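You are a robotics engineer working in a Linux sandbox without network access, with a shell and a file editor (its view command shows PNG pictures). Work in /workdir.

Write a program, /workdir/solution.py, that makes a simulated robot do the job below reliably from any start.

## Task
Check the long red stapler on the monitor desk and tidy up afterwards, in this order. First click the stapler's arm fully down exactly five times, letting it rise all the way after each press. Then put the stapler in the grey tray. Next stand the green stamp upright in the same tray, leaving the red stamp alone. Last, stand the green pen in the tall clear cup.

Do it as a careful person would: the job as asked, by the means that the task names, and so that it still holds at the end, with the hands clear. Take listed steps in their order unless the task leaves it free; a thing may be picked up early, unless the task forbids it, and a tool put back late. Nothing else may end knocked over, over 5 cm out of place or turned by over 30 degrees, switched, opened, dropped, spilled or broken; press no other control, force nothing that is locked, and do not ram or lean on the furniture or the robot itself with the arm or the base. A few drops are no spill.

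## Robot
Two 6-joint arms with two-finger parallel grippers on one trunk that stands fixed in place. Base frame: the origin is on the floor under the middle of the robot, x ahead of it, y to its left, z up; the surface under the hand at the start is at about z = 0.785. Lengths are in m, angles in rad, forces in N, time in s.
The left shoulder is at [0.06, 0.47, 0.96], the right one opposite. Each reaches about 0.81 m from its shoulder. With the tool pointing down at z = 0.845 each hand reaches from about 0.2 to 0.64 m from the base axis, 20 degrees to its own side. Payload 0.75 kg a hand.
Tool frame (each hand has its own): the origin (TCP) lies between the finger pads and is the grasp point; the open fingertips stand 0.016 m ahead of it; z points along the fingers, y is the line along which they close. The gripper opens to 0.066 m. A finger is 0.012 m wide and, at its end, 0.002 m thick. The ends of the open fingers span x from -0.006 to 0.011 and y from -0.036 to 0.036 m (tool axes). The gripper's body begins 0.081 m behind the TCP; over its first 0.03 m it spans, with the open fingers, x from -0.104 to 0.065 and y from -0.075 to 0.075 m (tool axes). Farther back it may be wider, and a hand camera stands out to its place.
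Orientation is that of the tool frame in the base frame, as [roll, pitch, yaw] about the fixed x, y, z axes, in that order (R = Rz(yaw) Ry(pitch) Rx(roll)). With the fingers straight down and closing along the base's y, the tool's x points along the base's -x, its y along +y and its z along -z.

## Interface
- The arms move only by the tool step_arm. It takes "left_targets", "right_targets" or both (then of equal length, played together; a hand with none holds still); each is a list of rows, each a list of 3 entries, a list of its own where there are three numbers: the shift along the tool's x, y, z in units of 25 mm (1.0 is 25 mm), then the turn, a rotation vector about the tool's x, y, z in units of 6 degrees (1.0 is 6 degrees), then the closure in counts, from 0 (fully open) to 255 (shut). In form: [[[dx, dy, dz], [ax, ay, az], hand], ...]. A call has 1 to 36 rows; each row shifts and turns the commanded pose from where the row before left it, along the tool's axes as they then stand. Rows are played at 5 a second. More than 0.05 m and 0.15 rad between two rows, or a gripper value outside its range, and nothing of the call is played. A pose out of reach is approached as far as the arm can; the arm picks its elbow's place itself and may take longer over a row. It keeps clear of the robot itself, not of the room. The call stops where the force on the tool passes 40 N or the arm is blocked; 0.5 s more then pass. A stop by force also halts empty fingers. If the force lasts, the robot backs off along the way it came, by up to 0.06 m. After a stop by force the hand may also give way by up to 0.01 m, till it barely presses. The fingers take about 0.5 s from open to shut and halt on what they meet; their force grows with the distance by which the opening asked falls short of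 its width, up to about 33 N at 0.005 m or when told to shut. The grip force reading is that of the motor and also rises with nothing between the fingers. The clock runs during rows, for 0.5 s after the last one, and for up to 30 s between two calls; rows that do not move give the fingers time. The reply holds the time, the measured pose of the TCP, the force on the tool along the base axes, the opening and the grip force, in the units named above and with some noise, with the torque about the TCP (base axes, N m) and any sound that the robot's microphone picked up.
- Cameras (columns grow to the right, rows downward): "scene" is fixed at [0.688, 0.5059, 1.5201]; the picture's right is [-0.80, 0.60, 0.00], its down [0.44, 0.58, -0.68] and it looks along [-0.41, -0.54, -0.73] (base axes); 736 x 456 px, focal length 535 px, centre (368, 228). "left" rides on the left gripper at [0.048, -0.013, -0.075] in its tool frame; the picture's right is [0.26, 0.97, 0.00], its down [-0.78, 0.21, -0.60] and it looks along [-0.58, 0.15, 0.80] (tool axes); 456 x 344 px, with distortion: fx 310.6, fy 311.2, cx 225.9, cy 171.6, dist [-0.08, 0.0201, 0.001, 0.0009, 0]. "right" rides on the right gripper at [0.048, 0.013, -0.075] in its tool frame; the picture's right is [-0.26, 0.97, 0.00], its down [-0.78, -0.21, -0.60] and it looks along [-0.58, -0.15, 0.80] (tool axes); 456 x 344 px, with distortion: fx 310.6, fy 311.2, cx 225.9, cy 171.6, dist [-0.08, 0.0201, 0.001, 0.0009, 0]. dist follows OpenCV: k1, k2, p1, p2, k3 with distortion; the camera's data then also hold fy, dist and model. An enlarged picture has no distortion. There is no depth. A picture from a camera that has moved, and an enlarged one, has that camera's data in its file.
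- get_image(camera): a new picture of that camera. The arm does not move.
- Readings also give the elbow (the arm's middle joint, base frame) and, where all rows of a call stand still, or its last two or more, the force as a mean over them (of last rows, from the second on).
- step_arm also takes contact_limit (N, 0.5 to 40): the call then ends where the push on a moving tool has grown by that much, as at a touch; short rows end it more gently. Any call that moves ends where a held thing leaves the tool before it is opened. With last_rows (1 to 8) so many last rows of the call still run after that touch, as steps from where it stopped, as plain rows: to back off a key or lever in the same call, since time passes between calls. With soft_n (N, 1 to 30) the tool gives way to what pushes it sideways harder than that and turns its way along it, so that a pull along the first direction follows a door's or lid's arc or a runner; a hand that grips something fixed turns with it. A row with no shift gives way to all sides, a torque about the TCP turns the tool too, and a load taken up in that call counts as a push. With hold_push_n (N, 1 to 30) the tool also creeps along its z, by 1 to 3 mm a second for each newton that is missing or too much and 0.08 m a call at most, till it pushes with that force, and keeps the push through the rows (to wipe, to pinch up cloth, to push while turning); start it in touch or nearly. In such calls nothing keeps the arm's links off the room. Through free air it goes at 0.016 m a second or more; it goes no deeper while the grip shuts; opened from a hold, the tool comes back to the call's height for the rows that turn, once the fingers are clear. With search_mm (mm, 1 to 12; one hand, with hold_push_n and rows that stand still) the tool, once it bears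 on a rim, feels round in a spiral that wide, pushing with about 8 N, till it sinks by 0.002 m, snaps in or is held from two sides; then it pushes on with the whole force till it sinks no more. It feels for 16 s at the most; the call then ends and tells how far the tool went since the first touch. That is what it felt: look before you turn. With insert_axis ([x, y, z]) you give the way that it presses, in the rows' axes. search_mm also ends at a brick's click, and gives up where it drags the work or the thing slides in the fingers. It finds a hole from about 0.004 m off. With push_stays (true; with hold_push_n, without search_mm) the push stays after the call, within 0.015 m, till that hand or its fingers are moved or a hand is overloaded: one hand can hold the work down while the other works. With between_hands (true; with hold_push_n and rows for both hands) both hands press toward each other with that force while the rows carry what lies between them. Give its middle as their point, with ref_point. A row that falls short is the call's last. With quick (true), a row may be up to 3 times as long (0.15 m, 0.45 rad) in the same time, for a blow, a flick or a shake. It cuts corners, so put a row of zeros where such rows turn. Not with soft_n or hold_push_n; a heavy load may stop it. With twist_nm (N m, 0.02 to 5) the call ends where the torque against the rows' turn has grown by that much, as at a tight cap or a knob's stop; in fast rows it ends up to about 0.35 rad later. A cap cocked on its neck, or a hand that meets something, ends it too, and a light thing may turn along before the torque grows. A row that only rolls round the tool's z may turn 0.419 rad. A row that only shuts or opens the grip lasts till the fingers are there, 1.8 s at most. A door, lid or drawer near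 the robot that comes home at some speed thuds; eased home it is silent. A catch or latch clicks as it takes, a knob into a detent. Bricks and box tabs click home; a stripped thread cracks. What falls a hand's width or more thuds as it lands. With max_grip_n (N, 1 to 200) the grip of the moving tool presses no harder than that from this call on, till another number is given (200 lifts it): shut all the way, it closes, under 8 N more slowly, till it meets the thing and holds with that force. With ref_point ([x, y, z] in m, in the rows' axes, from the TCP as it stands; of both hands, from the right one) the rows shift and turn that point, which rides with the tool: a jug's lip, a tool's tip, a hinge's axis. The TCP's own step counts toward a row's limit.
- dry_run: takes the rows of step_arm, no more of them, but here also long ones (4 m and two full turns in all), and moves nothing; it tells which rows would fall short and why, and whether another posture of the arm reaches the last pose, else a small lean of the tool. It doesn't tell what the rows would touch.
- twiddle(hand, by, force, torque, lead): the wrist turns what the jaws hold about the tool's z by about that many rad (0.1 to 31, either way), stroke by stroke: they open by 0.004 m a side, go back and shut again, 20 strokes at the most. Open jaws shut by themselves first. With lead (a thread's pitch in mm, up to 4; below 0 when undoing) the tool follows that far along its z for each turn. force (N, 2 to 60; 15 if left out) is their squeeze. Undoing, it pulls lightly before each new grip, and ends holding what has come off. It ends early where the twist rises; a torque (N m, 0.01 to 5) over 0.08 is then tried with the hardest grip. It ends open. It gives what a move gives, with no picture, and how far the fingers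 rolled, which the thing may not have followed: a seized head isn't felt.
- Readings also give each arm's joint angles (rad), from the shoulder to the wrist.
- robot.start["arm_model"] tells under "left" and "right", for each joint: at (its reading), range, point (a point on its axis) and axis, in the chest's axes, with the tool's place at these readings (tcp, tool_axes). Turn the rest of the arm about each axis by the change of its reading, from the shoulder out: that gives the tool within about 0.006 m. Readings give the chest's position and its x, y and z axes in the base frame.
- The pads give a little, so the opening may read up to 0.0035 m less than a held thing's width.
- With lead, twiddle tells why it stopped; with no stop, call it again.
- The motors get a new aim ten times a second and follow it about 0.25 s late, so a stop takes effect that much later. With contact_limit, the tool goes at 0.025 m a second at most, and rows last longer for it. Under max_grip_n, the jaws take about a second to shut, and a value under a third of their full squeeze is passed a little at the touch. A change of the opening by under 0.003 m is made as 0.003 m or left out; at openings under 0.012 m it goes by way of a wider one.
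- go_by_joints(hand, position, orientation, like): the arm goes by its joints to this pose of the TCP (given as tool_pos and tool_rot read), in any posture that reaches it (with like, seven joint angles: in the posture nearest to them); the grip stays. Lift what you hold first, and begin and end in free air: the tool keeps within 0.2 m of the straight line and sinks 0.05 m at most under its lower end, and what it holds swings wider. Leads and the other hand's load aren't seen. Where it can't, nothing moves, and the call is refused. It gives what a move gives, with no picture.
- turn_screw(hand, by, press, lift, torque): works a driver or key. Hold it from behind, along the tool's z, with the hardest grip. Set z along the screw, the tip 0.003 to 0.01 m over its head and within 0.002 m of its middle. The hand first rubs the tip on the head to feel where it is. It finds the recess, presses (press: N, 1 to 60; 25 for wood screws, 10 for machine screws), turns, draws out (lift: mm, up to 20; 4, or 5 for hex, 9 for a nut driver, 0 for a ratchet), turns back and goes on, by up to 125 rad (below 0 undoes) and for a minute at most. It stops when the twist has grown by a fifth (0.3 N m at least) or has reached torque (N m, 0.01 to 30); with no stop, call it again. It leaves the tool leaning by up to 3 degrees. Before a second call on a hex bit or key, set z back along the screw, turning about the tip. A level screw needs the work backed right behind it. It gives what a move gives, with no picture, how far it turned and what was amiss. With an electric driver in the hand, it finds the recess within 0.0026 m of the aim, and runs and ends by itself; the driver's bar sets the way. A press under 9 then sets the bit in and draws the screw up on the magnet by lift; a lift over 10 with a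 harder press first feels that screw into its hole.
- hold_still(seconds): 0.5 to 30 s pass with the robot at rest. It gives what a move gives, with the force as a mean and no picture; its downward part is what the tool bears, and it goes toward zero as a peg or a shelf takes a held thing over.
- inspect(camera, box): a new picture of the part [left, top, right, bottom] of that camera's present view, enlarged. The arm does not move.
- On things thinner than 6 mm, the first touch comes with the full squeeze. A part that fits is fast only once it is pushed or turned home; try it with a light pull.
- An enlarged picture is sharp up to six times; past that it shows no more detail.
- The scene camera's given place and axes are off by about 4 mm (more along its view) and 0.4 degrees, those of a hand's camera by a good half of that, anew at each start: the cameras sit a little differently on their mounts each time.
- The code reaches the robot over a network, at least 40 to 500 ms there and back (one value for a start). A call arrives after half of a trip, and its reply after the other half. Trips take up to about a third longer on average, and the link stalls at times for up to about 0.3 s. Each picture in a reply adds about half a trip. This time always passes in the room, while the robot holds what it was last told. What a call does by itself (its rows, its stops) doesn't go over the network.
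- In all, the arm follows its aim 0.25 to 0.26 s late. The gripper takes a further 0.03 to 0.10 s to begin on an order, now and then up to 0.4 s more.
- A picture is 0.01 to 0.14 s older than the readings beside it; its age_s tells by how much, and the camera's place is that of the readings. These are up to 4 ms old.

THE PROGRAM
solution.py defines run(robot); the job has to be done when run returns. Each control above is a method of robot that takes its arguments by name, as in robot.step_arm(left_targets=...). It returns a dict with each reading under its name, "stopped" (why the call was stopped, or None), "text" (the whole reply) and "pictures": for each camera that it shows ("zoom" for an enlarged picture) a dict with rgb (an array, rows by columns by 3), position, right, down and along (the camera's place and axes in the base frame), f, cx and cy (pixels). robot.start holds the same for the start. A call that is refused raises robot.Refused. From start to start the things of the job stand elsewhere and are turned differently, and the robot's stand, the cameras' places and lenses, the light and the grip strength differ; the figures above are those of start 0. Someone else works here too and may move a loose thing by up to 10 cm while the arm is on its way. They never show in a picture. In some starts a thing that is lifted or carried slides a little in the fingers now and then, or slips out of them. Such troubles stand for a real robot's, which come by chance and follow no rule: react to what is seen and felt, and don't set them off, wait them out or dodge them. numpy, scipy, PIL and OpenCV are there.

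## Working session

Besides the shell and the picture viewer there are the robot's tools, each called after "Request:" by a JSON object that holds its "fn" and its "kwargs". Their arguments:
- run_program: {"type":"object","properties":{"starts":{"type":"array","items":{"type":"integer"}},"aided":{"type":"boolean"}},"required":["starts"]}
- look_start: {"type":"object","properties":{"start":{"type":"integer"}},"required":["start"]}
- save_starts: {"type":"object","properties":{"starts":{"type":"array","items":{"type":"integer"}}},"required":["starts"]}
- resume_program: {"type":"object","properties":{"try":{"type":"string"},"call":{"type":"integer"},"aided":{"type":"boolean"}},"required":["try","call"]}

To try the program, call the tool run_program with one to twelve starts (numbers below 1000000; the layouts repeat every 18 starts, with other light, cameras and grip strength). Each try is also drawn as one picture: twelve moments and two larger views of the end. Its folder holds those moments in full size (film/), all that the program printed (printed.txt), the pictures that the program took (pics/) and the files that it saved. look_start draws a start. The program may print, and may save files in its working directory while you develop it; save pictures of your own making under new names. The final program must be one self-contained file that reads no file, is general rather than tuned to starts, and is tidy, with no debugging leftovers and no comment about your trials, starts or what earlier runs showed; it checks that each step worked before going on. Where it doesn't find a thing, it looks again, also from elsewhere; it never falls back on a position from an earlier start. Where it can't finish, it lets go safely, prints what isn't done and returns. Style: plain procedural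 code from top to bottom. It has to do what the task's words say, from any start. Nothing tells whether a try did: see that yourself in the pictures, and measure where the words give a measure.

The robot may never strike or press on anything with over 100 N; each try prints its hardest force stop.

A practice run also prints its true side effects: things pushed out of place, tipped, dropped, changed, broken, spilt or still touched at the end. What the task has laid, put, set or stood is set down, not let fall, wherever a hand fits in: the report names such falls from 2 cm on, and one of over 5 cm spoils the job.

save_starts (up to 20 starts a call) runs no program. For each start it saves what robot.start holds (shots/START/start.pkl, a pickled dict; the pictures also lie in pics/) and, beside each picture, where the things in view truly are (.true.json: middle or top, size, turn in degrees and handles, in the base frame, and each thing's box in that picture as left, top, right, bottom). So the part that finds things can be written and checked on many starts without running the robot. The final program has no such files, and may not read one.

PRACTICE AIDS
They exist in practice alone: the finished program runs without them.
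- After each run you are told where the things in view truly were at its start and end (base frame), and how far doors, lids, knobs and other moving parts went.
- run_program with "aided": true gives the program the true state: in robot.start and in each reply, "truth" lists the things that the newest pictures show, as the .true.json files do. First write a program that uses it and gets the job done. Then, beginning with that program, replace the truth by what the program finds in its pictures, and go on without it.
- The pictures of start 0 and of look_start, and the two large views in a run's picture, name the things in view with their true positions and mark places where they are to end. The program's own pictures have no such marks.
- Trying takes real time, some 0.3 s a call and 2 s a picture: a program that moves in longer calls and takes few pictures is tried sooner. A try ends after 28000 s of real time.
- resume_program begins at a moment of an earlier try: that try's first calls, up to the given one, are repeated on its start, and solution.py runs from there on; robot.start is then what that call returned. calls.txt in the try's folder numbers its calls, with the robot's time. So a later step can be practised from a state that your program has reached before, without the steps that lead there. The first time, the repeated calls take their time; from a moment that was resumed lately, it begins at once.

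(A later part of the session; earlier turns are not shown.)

```bash
cd /workdir; cat src/4_job.py
```

```text
# ---------------------------------------------------------------- looking around

DESK_SPOTS = np.array([[0.42, 0.0, DESK], [0.42, 0.2, DESK], [0.4, -0.2, DESK], [0.3, 0.1, DESK], [0.52, 0.05, DESK]])


def watch(hand, point, advance=0.2, swing=0.0, roll=0.0):
    """Aim a hand's camera at a point. With the usual values, the hand stands back out of the way."""
    way = point - shoulder(hand)
    bearing = np.arctan2(way[1], way[0]) + swing
    advance = min(advance, length(way[:2]) - 0.12)
    poses = []
    for back, height in itertools.product((0, 0.04, 0.08), (0, 0.05, -0.05)):
        eye = shoulder(hand) + [0, 0, 0.27 - 0.3 * advance + height]
        eye[:2] += (advance - back) * np.array([np.cos(bearing), np.sin(bearing)])
        sight = point - eye
        camera = pose_of(eye, y=np.arccos(sight[2] / length(sight)), z=np.arctan2(sight[1], sight[0]))
        poses.append([camera @ pose_of(z=roll) @ pose_of(y=24 * DEG) @ pose_of([-0.048, 0, 0.075])])
    best = choose(hand, np.array(poses), 0.3 * np.arange(len(poses)), OPEN)
    if not best:
        raise RuntimeError(f"the {hand} hand has no place to look from")
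    travel(hand, poses[best[0][1]][0])
    set_fingers(hand, OPEN)


def look(name, first=None, wanted=1):
    """Check a thing from one camera after another, till enough of them have seen it in its place."""
    seen = 0
    for camera in sorted(PICTURE_SIZE, key=lambda camera: camera != first):
        view = close_view(camera, name, where[name]) if seen < wanted else None
        seen += bool(view and measure(view)[name])
    hand = holder(name)
    if hand:
        arms[hand]["grip"] = np.linalg.inv(true_tool(hand)) @ where[name]
    return seen > 0


def find(name):
    """Make sure where a thing is: check it, or else search for it from one place after another."""
    if name in where and look(name):
        return
    free = [hand for hand in SIDE if not arms[hand]["holds"]]
    tour = [(spot, advance, swing) for advance, swing in ((0.2, 0), (0.4, 0.25)) for spot in DESK_SPOTS]
    for stand in [None] + tour:
        if stand:
            hand = min(free, key=lambda hand: length(stand[0] - shoulder(hand)))
            for other in set(free) - {hand}:
                watch(other, DESK_SPOTS[0])
            watch(hand, *stand)
        views = [take_view(camera) for camera in ["scene"] + ([hand] if stand else free)]
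        for fallen in (False, True)[:1 + (name in GOAL)]:
            if any(search(view, name, fallen) for view in views):
                look(name, wanted=2)
                return
    raise RuntimeError(f"the {name} is nowhere to be seen")


def check_desk():
    """Find again whatever is no longer where it was."""
    for name, there in measure(take_view("scene")).items():
        if there is False and not holder(name) and name not in now["placed"]:
            find(name)


def survey():
    """Find the things, calibrate both hands on them, and fence off what lies beyond them."""
    now["whole"] = {camera: take_view(camera) for camera in PICTURE_SIZE}
    names = ["stapler", "green stamp", "tray", "pen", "red stamp", "cup"]
    for name in names:
        search(now["whole"]["scene"], name)
    for hand in SIDE:
        measure_fingers(now["whole"][hand])
        watch(hand, DESK_SPOTS[0])
    for hand in SIDE:
        for advance, swing, roll in ((0.2, 0, 0), (0.36, 0.3, 0.5), (0.36, -0.3, -0.5), (0.2, 0, 0)):
            watch(hand, DESK_SPOTS[0] + [0, 0.05 * SIDE[hand], 0], advance, swing, roll)
            view = take_view(hand)
            measure(view)
            for name in names:
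                if name not in where:
                    search(view, name)
    for name in names:
        if name not in where:
            find(name)
    spots = np.array([pose[:3, 3] for pose in where.values()]) / MM
    behind, beside = spots[:, 0].max() + 55, spots[:, 1].min() - 140
    now["furniture"] = [DESK_TOP, PLATFORM, block((behind, 1200), (-1200, 1200), (890, 1500)),
                        block((behind - 260, 1200), (-1200, beside), (700, 890)),
                        block((behind - 160, 1200), (-1200, beside), (890, 1500))]
    now["near edge"] = spots[:, 0].min() * MM


# ---------------------------------------------------------------- clicking the stapler

CLICKS = 5
PRESS_POINT, PRESS_STROKE = np.array([0.041, 0, 0.0585]), np.array([0.004, 0, -0.0158])


def leaning(tilt, turn):
    """The tool pointing down, tilted toward the side that it is turned to."""
    return pose_of(y=(180 - tilt) * DEG, z=turn * DEG)


def on_tips(tool, point, spread):
    """The tool shifted so that its fingertips end at a point; `spread` weighs the lowest corner."""
    tips = placed(tool, np.concatenate(both_fingers(FINGER_END[:4], 0)))
    weights = np.exp((tips[:, 2].min() - tips[:, 2]) / spread)
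    return shifted(tool, point - np.r_[weights @ tips[:, :2] / weights.sum(), tips[:, 2].min()])


def press(hand, touch):
    """Push the stapler's arm down till the fingers stall on its stop; counts the click."""
    heights, stroke = [], where["stapler"][:3, :3] @ PRESS_STROKE
    bottom = shifted(touch, stroke)
    lags = arms[hand]["lags"].copy()
    reach(hand, touch, tolerance=1)
    reach(hand, shifted(bottom, -5 * MM * UP), tolerance=1)
    arms[hand]["lags"] = lags
    for _ in range(4):
        heights.append(true_tool(hand)[2, 3] - bottom[2, 3])
        if len(heights) > 1 and heights[-2] - heights[-1] < 1.3 * MM and abs(heights[-1]) < 6 * MM:
            now["clicks"] += 1
            return
        if heights[-1] < -6 * MM:
            break
        play(hand, [shifted(arms[hand]["aim"], -k * MM * UP) for k in (2, 4, 4)])
    raise RuntimeError("the stapler's arm was not felt on its stop")


def click_stapler():
    find("stapler")
    check_desk()
    stances = list(itertools.product(range(0, 50, 5), range(0, 360, 15)))
    touches = np.array([on_tips(leaning(*stance), PRESS_POINT, 1 * MM) for stance in stances])
    sweeps = np.stack([shifted(where["stapler"] @ touches, up * UP) for up in (-0.025, 0, 0.05)], 1)
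    costs = np.array([tilt / 30 for tilt, _ in stances])
    plans = [(cost, hand, index) for hand in SIDE for cost, index in choose(hand, sweeps, costs, 0, skip="stapler")]
    if not plans:
        raise RuntimeError("no hand can press the stapler")
    _, hand, index = min(plans)
    watch(OTHER[hand], middle("stapler"))
    travel(hand, sweeps[index, 2])
    if not look("stapler", hand, wanted=2):
        raise RuntimeError("the stapler is not where it was")
    set_fingers(hand, 0)
    while True:
        reach(hand, shifted(where["stapler"] @ touches[index], 12 * MM * UP), tolerance=2 * MM)
        if not look("stapler", OTHER[hand]):
            raise RuntimeError("the stapler is not seen with its arm up")
        if now["clicks"] == CLICKS:
            break
        press(hand, where["stapler"] @ touches[index])
    reach(hand, shifted(where["stapler"] @ touches[index], 0.05 * UP), GENTLE, 0.01)
    watch(hand, middle("stapler"))


# ---------------------------------------------------------------- tidying up

GOAL = {"stapler": "tray", "green stamp": "tray", "pen": "cup"}
JAWS = {"stapler": OPEN, "green stamp": OPEN, "pen": 0.028}
BACK = 0.05


def grasps(name):
    """Tool poses in a thing's own axes that grip it, and how much each is disliked."""
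    found = []
    if name == "stapler":
        for tilt, turn, skew in itertools.product(range(-30, 61, 10), (0, 180), (0, -10, 10, -20, 20)):
            tool = shifted(leaning(tilt, turn + skew), [0, 0, 0.044])
            found.append((tool, (tilt / 45) ** 2 + abs(skew) / 10))
    if name == "green stamp":
        for tilt, turn, skew in itertools.product(range(-70, 71, 10), range(0, 360, 90), (0, -15, 15, -30, 30)):
            tool = shifted(leaning(tilt, turn + skew), [0, 0, 0.052])
            found.append((tool, (tilt / 60) ** 2 + abs(skew) / 20 + (turn % 180 > 0) * (1 + abs(skew) / 5)))
    if name == "pen":
        for tilt, turn, along in itertools.product(range(-40, 51, 10), (0, 180), (-40, -32, 32, 40)):
            tool = on_tips(leaning(tilt, turn), np.array([along, 0, -4.2]) * MM, 4 * MM)
            found.append((tool, (tilt / 50) ** 2 + 0.5 * (along > 0) + abs(along) / 80))
    return np.array([tool for tool, _ in found]), np.array([cost for _, cost in found])


def berths(name, relay):
    """Where a thing may be set down, in the axes of its goal, and how much each place is disliked.

    A relay is a stop on the desk between the two arms, for a thing that neither can take all the way.
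    """
    goal, hull = where[GOAL[name]], np.concatenate([skin(corners, 0.02) for corners in BLOCKS[name]])
    if relay:
        places = itertools.product(now["near edge"] + np.arange(0.04, 0.2, 0.03), np.arange(-0.12, 0.2, 0.03),
                                   range(0, 360, 30))
        poses = np.array([pose_of([x, y, DESK], z=turn * DEG) for x, y, turn in places]) @ resting_poses(name, False)[0]
        poses = poses[[floor_under(pose[:3, 3]) == DESK for pose in poses]]
        costs = 4 + (np.max([length(poses[:, :2, 3] - shoulder(hand)[:2]) for hand in SIDE], axis=0) - 0.5) / 0.04
    elif name == "pen":
        poses = goal @ [pose_of([0, 0, CUP_FLOOR + 0.072], y=end * DEG, z=turn * DEG)
                        for end in (90, -90) for turn in range(0, 360, 15)]
        costs = np.zeros(len(poses))
    else:
        rows = (-42, -34, 34, 42) if name == "stapler" else range(-45, 46, 15)
        places = itertools.product(range(-60, 61, 20), rows, range(0, 360, 10 if name == "stapler" else 30))
        poses = np.array([pose_of([x * MM, y * MM, TRAY_FLOOR], z=turn * DEG) for x, y, turn in places])
        poses = goal @ poses[(np.abs(placed(poses, hull)[..., :2]) < TRAY_INSIDE - 12 * MM).all((1, 2))]
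        costs = 20 * np.maximum(now["near edge"] + 0.08 - poses[:, 0, 3], 0)
    for other in set(where) - {name, None if relay else GOAL[name]}:
        points = within(other, placed(poses, hull))
        free = np.min([gap_to(corners, points).min(1) for corners in BLOCKS[other]], axis=0) > 0.022
        poses, costs = poses[free], costs[free]
    return np.linalg.inv(goal) @ poses, costs


def hover_height(name, relay):
    return 0.095 if name == "pen" and not relay else 0.035


def best_berth(hand, name, grip, relay, poses, costs):
    """The cheapest of these berths for a thing held like this, as a list of one (cost, index) or none."""
    tools = where[GOAL[name]] @ poses @ np.linalg.inv(grip)
    hover = hover_height(name, relay)
    sweeps = np.stack([shifted(tools, hover * UP), tools, tools @ pose_of([0, 0, -BACK])], 1)
    costs = costs + strain(hand, joints_for(hand, sweeps[:, 2]))
    return choose(hand, sweeps[:, :2], costs, JAWS[name], load=name, grip=grip)


def plan_grasp(name):
    """The hand and grasp that serve best for both taking a thing and setting it down."""
    tools, costs = grasps(name)
    taken = where[name] @ tools
    sweeps = np.stack([taken @ pose_of([0, 0, -back]) for back in (BACK, BACK / 2, 0)], 1)
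    # With the fingers one above the other, a grip would tip the thing or lean on the desk.
    costs = np.where(np.abs(taken[:, 2, 1]) < 0.45, costs, np.inf)
    takes = [(cost, hand, index) for hand in SIDE for cost, index in choose(
        hand, sweeps, costs + strain(hand, joints_for(hand, shifted(taken, 0.03 * UP))) / 4, JAWS[name], count=14)]
    plans = []
    for relay in (False, True):
        places = berths(name, relay)
        for cost, hand, index in sorted(takes):
            if not plans or cost + places[1].min(initial=99) < min(plans)[0]:
                plans += [(cost + more, hand, index, relay)
                          for more, _ in best_berth(hand, name, np.linalg.inv(tools[index]), relay, *places)]
    if not plans:
        raise RuntimeError(f"no hand can take the {name}")
    _, hand, index, relay = min(plans)
    return hand, tools[index], relay


def pick_up(name):
    hand, grasp, relay = plan_grasp(name)
    watch(OTHER[hand], middle(name))
    set_fingers(hand, JAWS[name])
    travel(hand, where[name] @ grasp @ pose_of([0, 0, -BACK]))
    for back, wanted in ((0.022, 2), (0, 1)):
        if not look(name, hand, wanted):
            raise RuntimeError(f"the {name} is not where it was")
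        reach(hand, where[name] @ grasp @ pose_of([0, 0, -back]))
    width = np.ptp(placed(np.linalg.inv(grasp), PARTS[name][0][1])[:, 1])
    set_fingers(hand, 0, stages=3)
    if not 4 * MM < opening(hand) < width + 6 * MM:
        raise RuntimeError(f"the fingers missed the {name}")
    grip = np.linalg.inv(true_tool(hand)) @ where[name]
    arms[hand].update({"holds": name, "grip": grip, "held width": opening(hand), "relay": relay})
    reach(hand, shifted(true_tool(hand), 0.025 * UP), tolerance=0.01)


def set_down(name):
    hand, goal = holder(name), GOAL[name]
    arm, relay = arms[hand], arms[hand]["relay"]
    look(name, hand, wanted=2)
    find(goal)
    poses, costs = berths(name, relay)
    best = best_berth(hand, name, arm["grip"], relay, poses, costs)
    if not best:
        arm["relay"] = not relay
        raise RuntimeError(f"the {name} can't be set down as it is held")

    def over_berth(height):
        return shifted(where[goal] @ poses[best[0][1]] @ np.linalg.inv(arm["grip"]), height * UP)

    hover = hover_height(name, relay)
    watch(OTHER[hand], over_berth(0)[:3, 3])
    travel(hand, over_berth(hover))
    for heights in ((hover, hover - 0.025), (hover - 0.025, 0)):
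        if not (relay or look(goal)):
            raise RuntimeError(f"the {goal} is not where it was")
        look(name, hand, wanted=3)
        for height in heights:
            reach(hand, over_berth(height))
    arm["holds"] = None
    set_fingers(hand, JAWS[name], stages=3)
    loosen(name, RESTING / 4)
    reach(hand, true_tool(hand) @ pose_of([0, 0, -BACK]), tolerance=0.01)
    watch(hand, middle(name))


def in_place(name):
    """Whether a thing, as last seen, stands in its tray or cup."""
    if name == "pen":
        low, high = sorted(within("cup", placed(where[name], np.array([[-0.07, 0, 0], [0.07, 0, 0]]))), key=lambda end: end[2])
        return length(low[:2]) < 0.02 and low[2] < 0.02 and high[2] > 0.11
    corners = within("tray", placed(where[name], np.concatenate(BLOCKS[name])))
    return (np.abs(corners[:, :2]) < TRAY_INSIDE + 6 * MM).all() and where[name][2, 2] > np.cos(6 * DEG)


def tidy(name):
    for _ in range(4):
        if not holder(name):
            find(GOAL[name])
            find(name)
            if in_place(name):
                return
            check_desk()
            pick_up(name)
        set_down(name)
    raise RuntimeError(f"the {name} does not stay in the {GOAL[name]}")


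def back_off():
    """Draw each hand a little away from whatever it was doing."""
    for hand, arm in arms.items():
        tool = true_tool(hand)
        if tool[2, 3] > DESK + 0.2:
            continue
        if arm["holds"]:
            reach(hand, shifted(tool, 0.02 * UP), tolerance=0.01)
        else:
            if opening(hand) > 3 * MM:
                set_fingers(hand, OPEN)
            reach(hand, tool @ pose_of([0, 0, -BACK]), tolerance=0.01)
            watch(hand, DESK_SPOTS[0])


def attempt(step, *arguments):
    """Do a step, backing off and beginning it anew after trouble; False if it keeps failing."""
    for turn in range(7):
        try:
            if turn:
                back_off()
            step(*arguments)
            return True
        except (RuntimeError, now["robot"].Refused) as trouble:
            print(f"Trouble: {trouble}.")
    return False


def run(robot):
    doubt = np.concatenate(list(DOUBT.values()))
    where.clear()
    now.update(robot=robot, reply=robot.start, mean=np.zeros(len(doubt)), cov=np.diag(doubt ** 2), clicks=0,
               placed=[], furniture=[DESK_TOP, PLATFORM, block((560, 1200), (-1200, 1200), (890, 1500))])
    for hand in SIDE:
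        arms[hand] = {"aim": read_tool(hand), "width": OPEN, "lags": FIRST_LAGS.copy(), "holds": None, "grip": None}
    steps = [("find the things", survey), ("click the stapler five times", click_stapler)]
    steps += [(f"put the {name} in the {goal}", tidy, name) for name, goal in GOAL.items()]
    while steps and attempt(*steps[0][1:]):
        steps.pop(0)
    print("Not done: " + "; ".join(step[0] for step in steps) + "." if steps else "All done.")
```

```bash
cd /workdir; cat dev/log.py dev/dbg.py; cat dev/plan.py; cat dev/t13.py; cat dev/lib.py; ls runs runs/006_start3 | head -60
```

```text
# ---- dev logger
import time as _t
np.set_printoptions(precision=1,suppress=True,linewidth=250)
_L={'n':0,'g':{},'truth':[],'calls':0}
def L(*a):
    with open('log.txt','a') as f:print('%6.1f c%d'%(now['reply']['clock'],_L['calls']),*a,file=f)
def _wrap(name,after=None,before=None):
    f=globals()[name]
    def g(*a,**k):
        if before:before(*a,**k)
        try:r=f(*a,**k)
        except RuntimeError as e:
            if not getattr(e,'seen',0):e.seen=1;L('!!',name,e)
            raise
        if after:after(r,*a,**k)
        return r
    globals()[name]=g
def _fit(r,v,n):_L['g'].update(r[2])
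_wrap('fit',_fit)
def _rel(n):
    tp=true_poses(_L['truth']);ref=[m for m in ('red stamp','tray','cup') if m in tp and m in where]
    if n not in tp or not ref:return ''
    off=np.mean([where[m][:3,3]-tp[m][:3,3] for m in ref],0);return str((where[n][:2,3]-tp[n][:2,3]-off[:2])*1e3)
def _meas(r,v):
    _L['n']+=1;g=_L['g']
    L(' see v%03d'%_L['n'],v['camera'],'f%.0f'%v['f'],' '.join('%s%s%.0f/%.0f'%(n[:3],{True:'+',False:'-',None:'?'}[r[n]],g[n]['met']*100,g[n]['seen']*100) for n in r if g[n]['seen']))
    im=draw(v);cv2.imwrite('v%03d.jpg'%_L['n'],(255*(im[:,:,::-1]/255.)**.7).astype(np.uint8),[1,85])
_wrap('measure',_meas)
def _reach(r,h,tool,*a,**k):
    m=twist_between(true_tool(h),tool);L(' reach',h[0],tool[:3,3]*1e3,'miss',m[:3]*1e3,'%.1fdeg'%(length(m[3:])/DEG),'F',np.array(now['reply'][h+'_wrist_force']),'w%.1f'%(opening(h)*1e3))
_wrap('reach',_reach)
def _trav(r,h,tool):
    m=twist_between(true_tool(h),tool);L(' travel',h[0],tool[:3,3]*1e3,'miss',m[:3]*1e3,'%.1fdeg'%(length(m[3:])/DEG),'q',true_joints(h),'w%.1f'%(opening(h)*1e3))
_wrap('travel',_trav)
def _play(r,h,aims):
    if now.get('pressing'):L('   z %.1f'%(true_tool(h)[2,3]*1e3),true_tool(h)[:2,3]*1e3,'aim-read %.1f'%((arms[h]['aim'][2,3]-read_tool(h)[2,3])*1e3),np.array(now['reply'][h+'_wrist_force']))
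_wrap('play',_play)
_wrap('press',lambda r,h,t:(now.update(pressing=0),L('click',now['clicks'])),lambda h,t:(now.update(pressing=1),L('press',h,'touch z %.1f'%(t[2,3]*1e3))))
_wrap('set_fingers',lambda r,h,w,stages=1:stages>1 and L(' fingers',h[0],w,'->%.1f'%(opening(h)*1e3),now['reply'][h+'_grasp_force']))
_wrap('search',lambda r,v,n,fallen=False:L(' search',v['camera'],n,fallen,r,where[n][:3,3]*1e3 if r else ''))
_wrap('plan_grasp',lambda r,n:L('PLAN',n,r[0],'tilt %.0f turn %.0f'%(-np.arcsin(r[1][2,0])/DEG,np.arctan2(-r[1][0,1],r[1][1,1])/DEG),r[1][:3,3]*1e3,'RELAY'*r[2]))
_G={}
def _lookb(n,*a,**k):_G['p']=where[n].copy()
def _look(r,n,*a,**k):
    d=twist_between(_G['p'],where[n]);L(' look',n,r,'moved',d[:3]*1e3,d[3:]/DEG,'at',where[n][:3,3]*1e3,'err',_rel(n) if not holder(n) else 'held')
_wrap('look',_look,_lookb)
for _n in ['survey','click_stapler','tidy','pick_up','set_down','back_off','find']:
    _wrap(_n,None,lambda *a,_n=_n:L('==',_n,*a))
_run=run
class _R:
    def __init__(s,r):s.r=r;s.start=r.start;s.Refused=r.Refused
    def __getattr__(s,n):
        def f(**k):
            _L['calls']+=1;r=getattr(s.r,n)(**k)
            if r.get('truth'):_L['truth']=r['truth']+_L['truth'][:40]
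            if r.get('stopped') or 'sound' in r['text']:L('TEXT',r.get('stopped'),[l for l in r['text'].split('\n') if not l.startswith(('left_','right_','chest','clock','right joints','left joints'))])
            return r
        return f
def true_poses(things):
    out={}
    for n,N in TN.items():
        for t in things[::-1]:
            if t['name']==N and 'centre' in t: out[n]=pose_of([*t['centre'][:2],DESK])
    return out
def run(robot):
    t=_t.process_time();_run(_R(robot));L('END cpu %.0f'%(_t.process_time()-t),{h:now['mean'][SLOT[h,'zeros']]/DEG for h in SIDE})
TN={'stapler':'stapler','green stamp':'passed stamp','red stamp':'reject stamp','pen':'pen','tray':'scrap tray','cup':'tall sample cup'}
def true_poses(things):
    out={}
    for n,N in TN.items():
        for t in things:
            if t['name']==N and 'centre' in t: out[n]=pose_of([*t['centre'][:2],DESK+0.005*(n=='pen')],z=(t['yaw']+180*(n=='stapler'))*DEG)
    return out
def draw(view,poses=None,sc=1):
    im=cv2.resize(view['rgb'],None,fx=sc,fy=sc,interpolation=cv2.INTER_CUBIC).copy();eye=camera_pose(view,now['mean'])
    for c in cv2.findContours(cv2.resize(view['hidden'],None,fx=sc,fy=sc),1,1)[0]:cv2.polylines(im,[c],True,(0,120,255),1)
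    for n,X in (poses or where).items():
        for k,P in PARTS[n]:
            px,d=project(view,eye,placed(X,P))
            if d.min()>0.015:cv2.polylines(im,[np.round(((cv2.convexHull(px.astype(np.float32))+.5)*sc-.5)*16).astype(np.int32)],True,(255,255,0),1,cv2.LINE_AA,4)
    return im
def perr(n,T):
    t=twist_between(T,where[n]);a=t[5]/DEG
    if n in('tray','green stamp','red stamp'):a=(np.arctan2(where[n][1,0],where[n][0,0])-np.arctan2(T[1,0],T[0,0]))/DEG;a=(a+90)%180-90
    return '%s %.1f %.1f %.1f|%.0f'%(n,*(t[:3]*1e3),0 if n=='cup' else a)
from lib import *
import lib
def fake(s,rng=None):
    st=pickle.load(open(f'shots/{s}/start.pkl','rb'));reset(dict(st))
    tp=true_poses(sum([json.load(open(f'shots/{s}/pics/000_{c}.true.json'))['things'] for c in('scene','left','right')],[]))
    tp.setdefault('red stamp',shifted(tp['green stamp'],[-.03,.27,0]))
    for n,p in tp.items():believe(n,p,RESTING)
    class R:
        Refused=KeyError
        def step_arm(self,**k):
            r=dict(now['reply'],stopped=None)
            for h in SIDE:
                if h+'_targets' in k:
                    rows=k[h+'_targets'];assert len(rows)<=36
                    for sh,tu,g in rows:
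                        assert length(np.array(sh))<=2 and length(np.array(tu))*6*DEG<=.15
                        T=self.T[h];T=T@nudged(np.eye(4),np.r_[np.array(sh)*.025,np.array(tu)*6*DEG]);self.T[h]=T
                    r[h+'_tool_pos']=T[:3,3];r[h+'_tool_rot']=Rotation.from_matrix(T[:3,:3]).as_euler('xyz');w=OPEN*(1-g/255)
                    n=now.get('target');
                    if n: w=max(w,{'stapler':.037,'pen':.01,'green stamp':.024}[n])
                    r[h+'_gripper_width']=w;self.calls+=1;self.rows+=len(rows)
            return r
    rb=R();rb.T={h:read_tool(h) for h in SIDE};rb.calls=rb.rows=0
    FIRST_LAGS[:]=0
    now.update(robot=rb,clicks=0,placed=[])
    for h in SIDE:arms[h]={"aim": read_tool(h), "width": OPEN, "lags": FIRST_LAGS.copy(), "holds": None, "grip": None}
    spots = np.array([pose[:3, 3] for pose in where.values()]) / MM
    behind, beside = spots[:, 0].max() + 55, spots[:, 1].min() - 140
    now["furniture"] = [DESK_TOP, PLATFORM, block((behind, 1200), (-1200, 1200), (890, 1500)),block((behind - 260, 1200), (-1200, beside), (700, 890)),block((behind - 160, 1200), (-1200, beside), (890, 1500))]
    now["near edge"] = spots[:, 0].min() * MM
    return rb
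lib.look=lambda *a,**k:True;lib.find=lambda n:None;lib.check_desk=lambda:None
def fpress(hand,touch):
    if now['clicks']==0:print('press',hand[0],'tilt %.0f'%(np.arccos(-touch[2,2])/DEG),np.round(joints_for(hand,touch)[2:],1),end=' | ')
    now['clicks']=5
lib.press=fpress
_pg=plan_grasp
def pg(name):
    t=time.time();h,g,r=_pg(name);T=where[name]@g;now['target']=name;now['grab']=1
    print(name[-5:],h[0],'tilt %.0f'%(np.arcsin(g[2,0])/DEG*-1),'turn %.0f'%(np.arctan2(-g[0,1],g[1,1])/DEG),'RELAY'*r,np.round(joints_for(h,T)[2:],1),'%.0fs'%(time.time()-t),end=' | ');return h,g,r
lib.plan_grasp=pg
if __name__=='__main__':
  for s in [int(a) for a in sys.argv[1:]] or range(18):
    rb=fake(s);print(s,end=' ');t=time.time()
    try:
        for h in SIDE:watch(h,DESK_SPOTS[0])
        for h in SIDE:
            for a in ((0.36, 0.3, 0.5), (0.36, -0.3, -0.5), (0.2, 0, 0)):watch(h,DESK_SPOTS[0] + [0, 0.05 * SIDE[h], 0],*a)
        click_stapler()
        for n in GOAL:tidy(n)
    except RuntimeError as e:print('!!!',e,end=' ')
    print(rb.calls,rb.rows,'%.0fs'%(time.time()-t))
from lib import *
CF=pickle.load(open('dev/camfit2.pkl','rb'))
_fit=fit;last={}
def fit(v,n):
    r=_fit(v,n);last.update(r[2]);return r
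import lib;lib.fit=fit
for s in [int(a) for a in sys.argv[1:]] or [0,1,5,8,11,14]:
    st,out=pickle.load(open(f'runs/005_start{s}/data.pkl','rb'));reset(st)
    tp=true_poses(st['truth']+sum([o[3] for o in out],[]))
    v=view_of('scene',st['pictures']['scene'])
    for n,i in [('stapler',1),('green stamp',2),('tray',5),('pen',3),('red stamp',0),('cup',4)]:
        c=candidates(v,n);z=view_of('scene',out[i][1]);z['hidden'][:]=0
        ok=c and adopt(n,[p for p in c if length(p[:3,3]-c[0][:3,3])<0.06],RESTING,z)
        print(n,ok,{k:round(float(x),2) for k,x in last.get(n,{}).items()},end='; ')
    print();first=set()
    for i,o in enumerate(out):
        if i<6:continue
        h=o[0];now['reply']=o[2];v=view_of(h,o[1])
        if h not in first:
            first.add(h);measure_fingers(v);print(' mount',now['mean'][SLOT[h,'mount']]*[1e3,1e3,1e3,57,57,57],np.sqrt(np.diag(now['cov'])[SLOT[h,'mount']])*[1e3,1e3,1e3,57,57,57]);v=view_of(h,o[1])
        def err():
            if (s,i) not in CF:return ''
            x=CF[s,i][0];c=read_tool(h)[:3,3];T=nudged(pose_of(c),x)@pose_of(-c)@v['given']
            off=np.mean([where[n][:3,3]-tp[n][:3,3] for n in where],0)
            E=shifted(camera_pose(v,now['mean']),-off);m=np.linalg.inv(v['mount']);t=twist_between(T@m,E@m)
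            return '%.1f %.1f %.1f mm %.1f deg'%(*t[:3]*1e3,length(t[3:])/DEG)
        e0=err();last.clear();t0=time.time();r=measure(v)
        if i in(6,7,8,9,10,14,19,20,21,22,23,28,33):print(s,i,h,'%.1fs'%(time.time()-t0),e0,'|',' '.join('%s:%s%.0f/%.0f'%(n[:3],{True:'+',False:'-',None:'?'}[r[n]],last[n]['met']*100,last[n]['seen']*100) for n in r if last[n]['seen']))
    print([perr(n,tp[n]) for n in where])
import sys,pickle,glob,json,time
src=''.join(open(f).read() for f in sorted(glob.glob('/workdir/src/[1-9]_*.py')))
exec(compile(src,'solution','exec'))
np.set_printoptions(precision=4,suppress=True,linewidth=200)
exec(open('/workdir/dev/dbg.py').read())
def reset(start):
    d=np.concatenate([np.array(v) for v in DOUBT.values()]);now.clear();where.clear();arms.update({h:{"holds":None} for h in SIDE})
    now.update(reply=start,mean=np.zeros(len(d)),cov=np.diag(d**2),whole={})
runs:
002_start2
003_start2
004_start2
005_start0
005_start1
005_start11
005_start14
005_start5
005_start8
006_start3

runs/006_start3:
calls.txt
film
film.png
log.txt
pics
printed.txt
solution.py
v001.jpg
v002.jpg
v003.jpg
v004.jpg
v005.jpg
v006.jpg
v007.jpg
v008.jpg
v009.jpg
v010.jpg
v011.jpg
v012.jpg
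v013.jpg
v014.jpg
v015.jpg
v016.jpg
v017.jpg
v018.jpg
v019.jpg
v020.jpg
v021.jpg
v022.jpg
v023.jpg
v024.jpg
v025.jpg
v026.jpg
v027.jpg
v028.jpg
v029.jpg
v030.jpg
v031.jpg
v032.jpg
v033.jpg
v034.jpg
v035.jpg
v036.jpg
v037.jpg
v038.jpg
v039.jpg
v040.jpg
```

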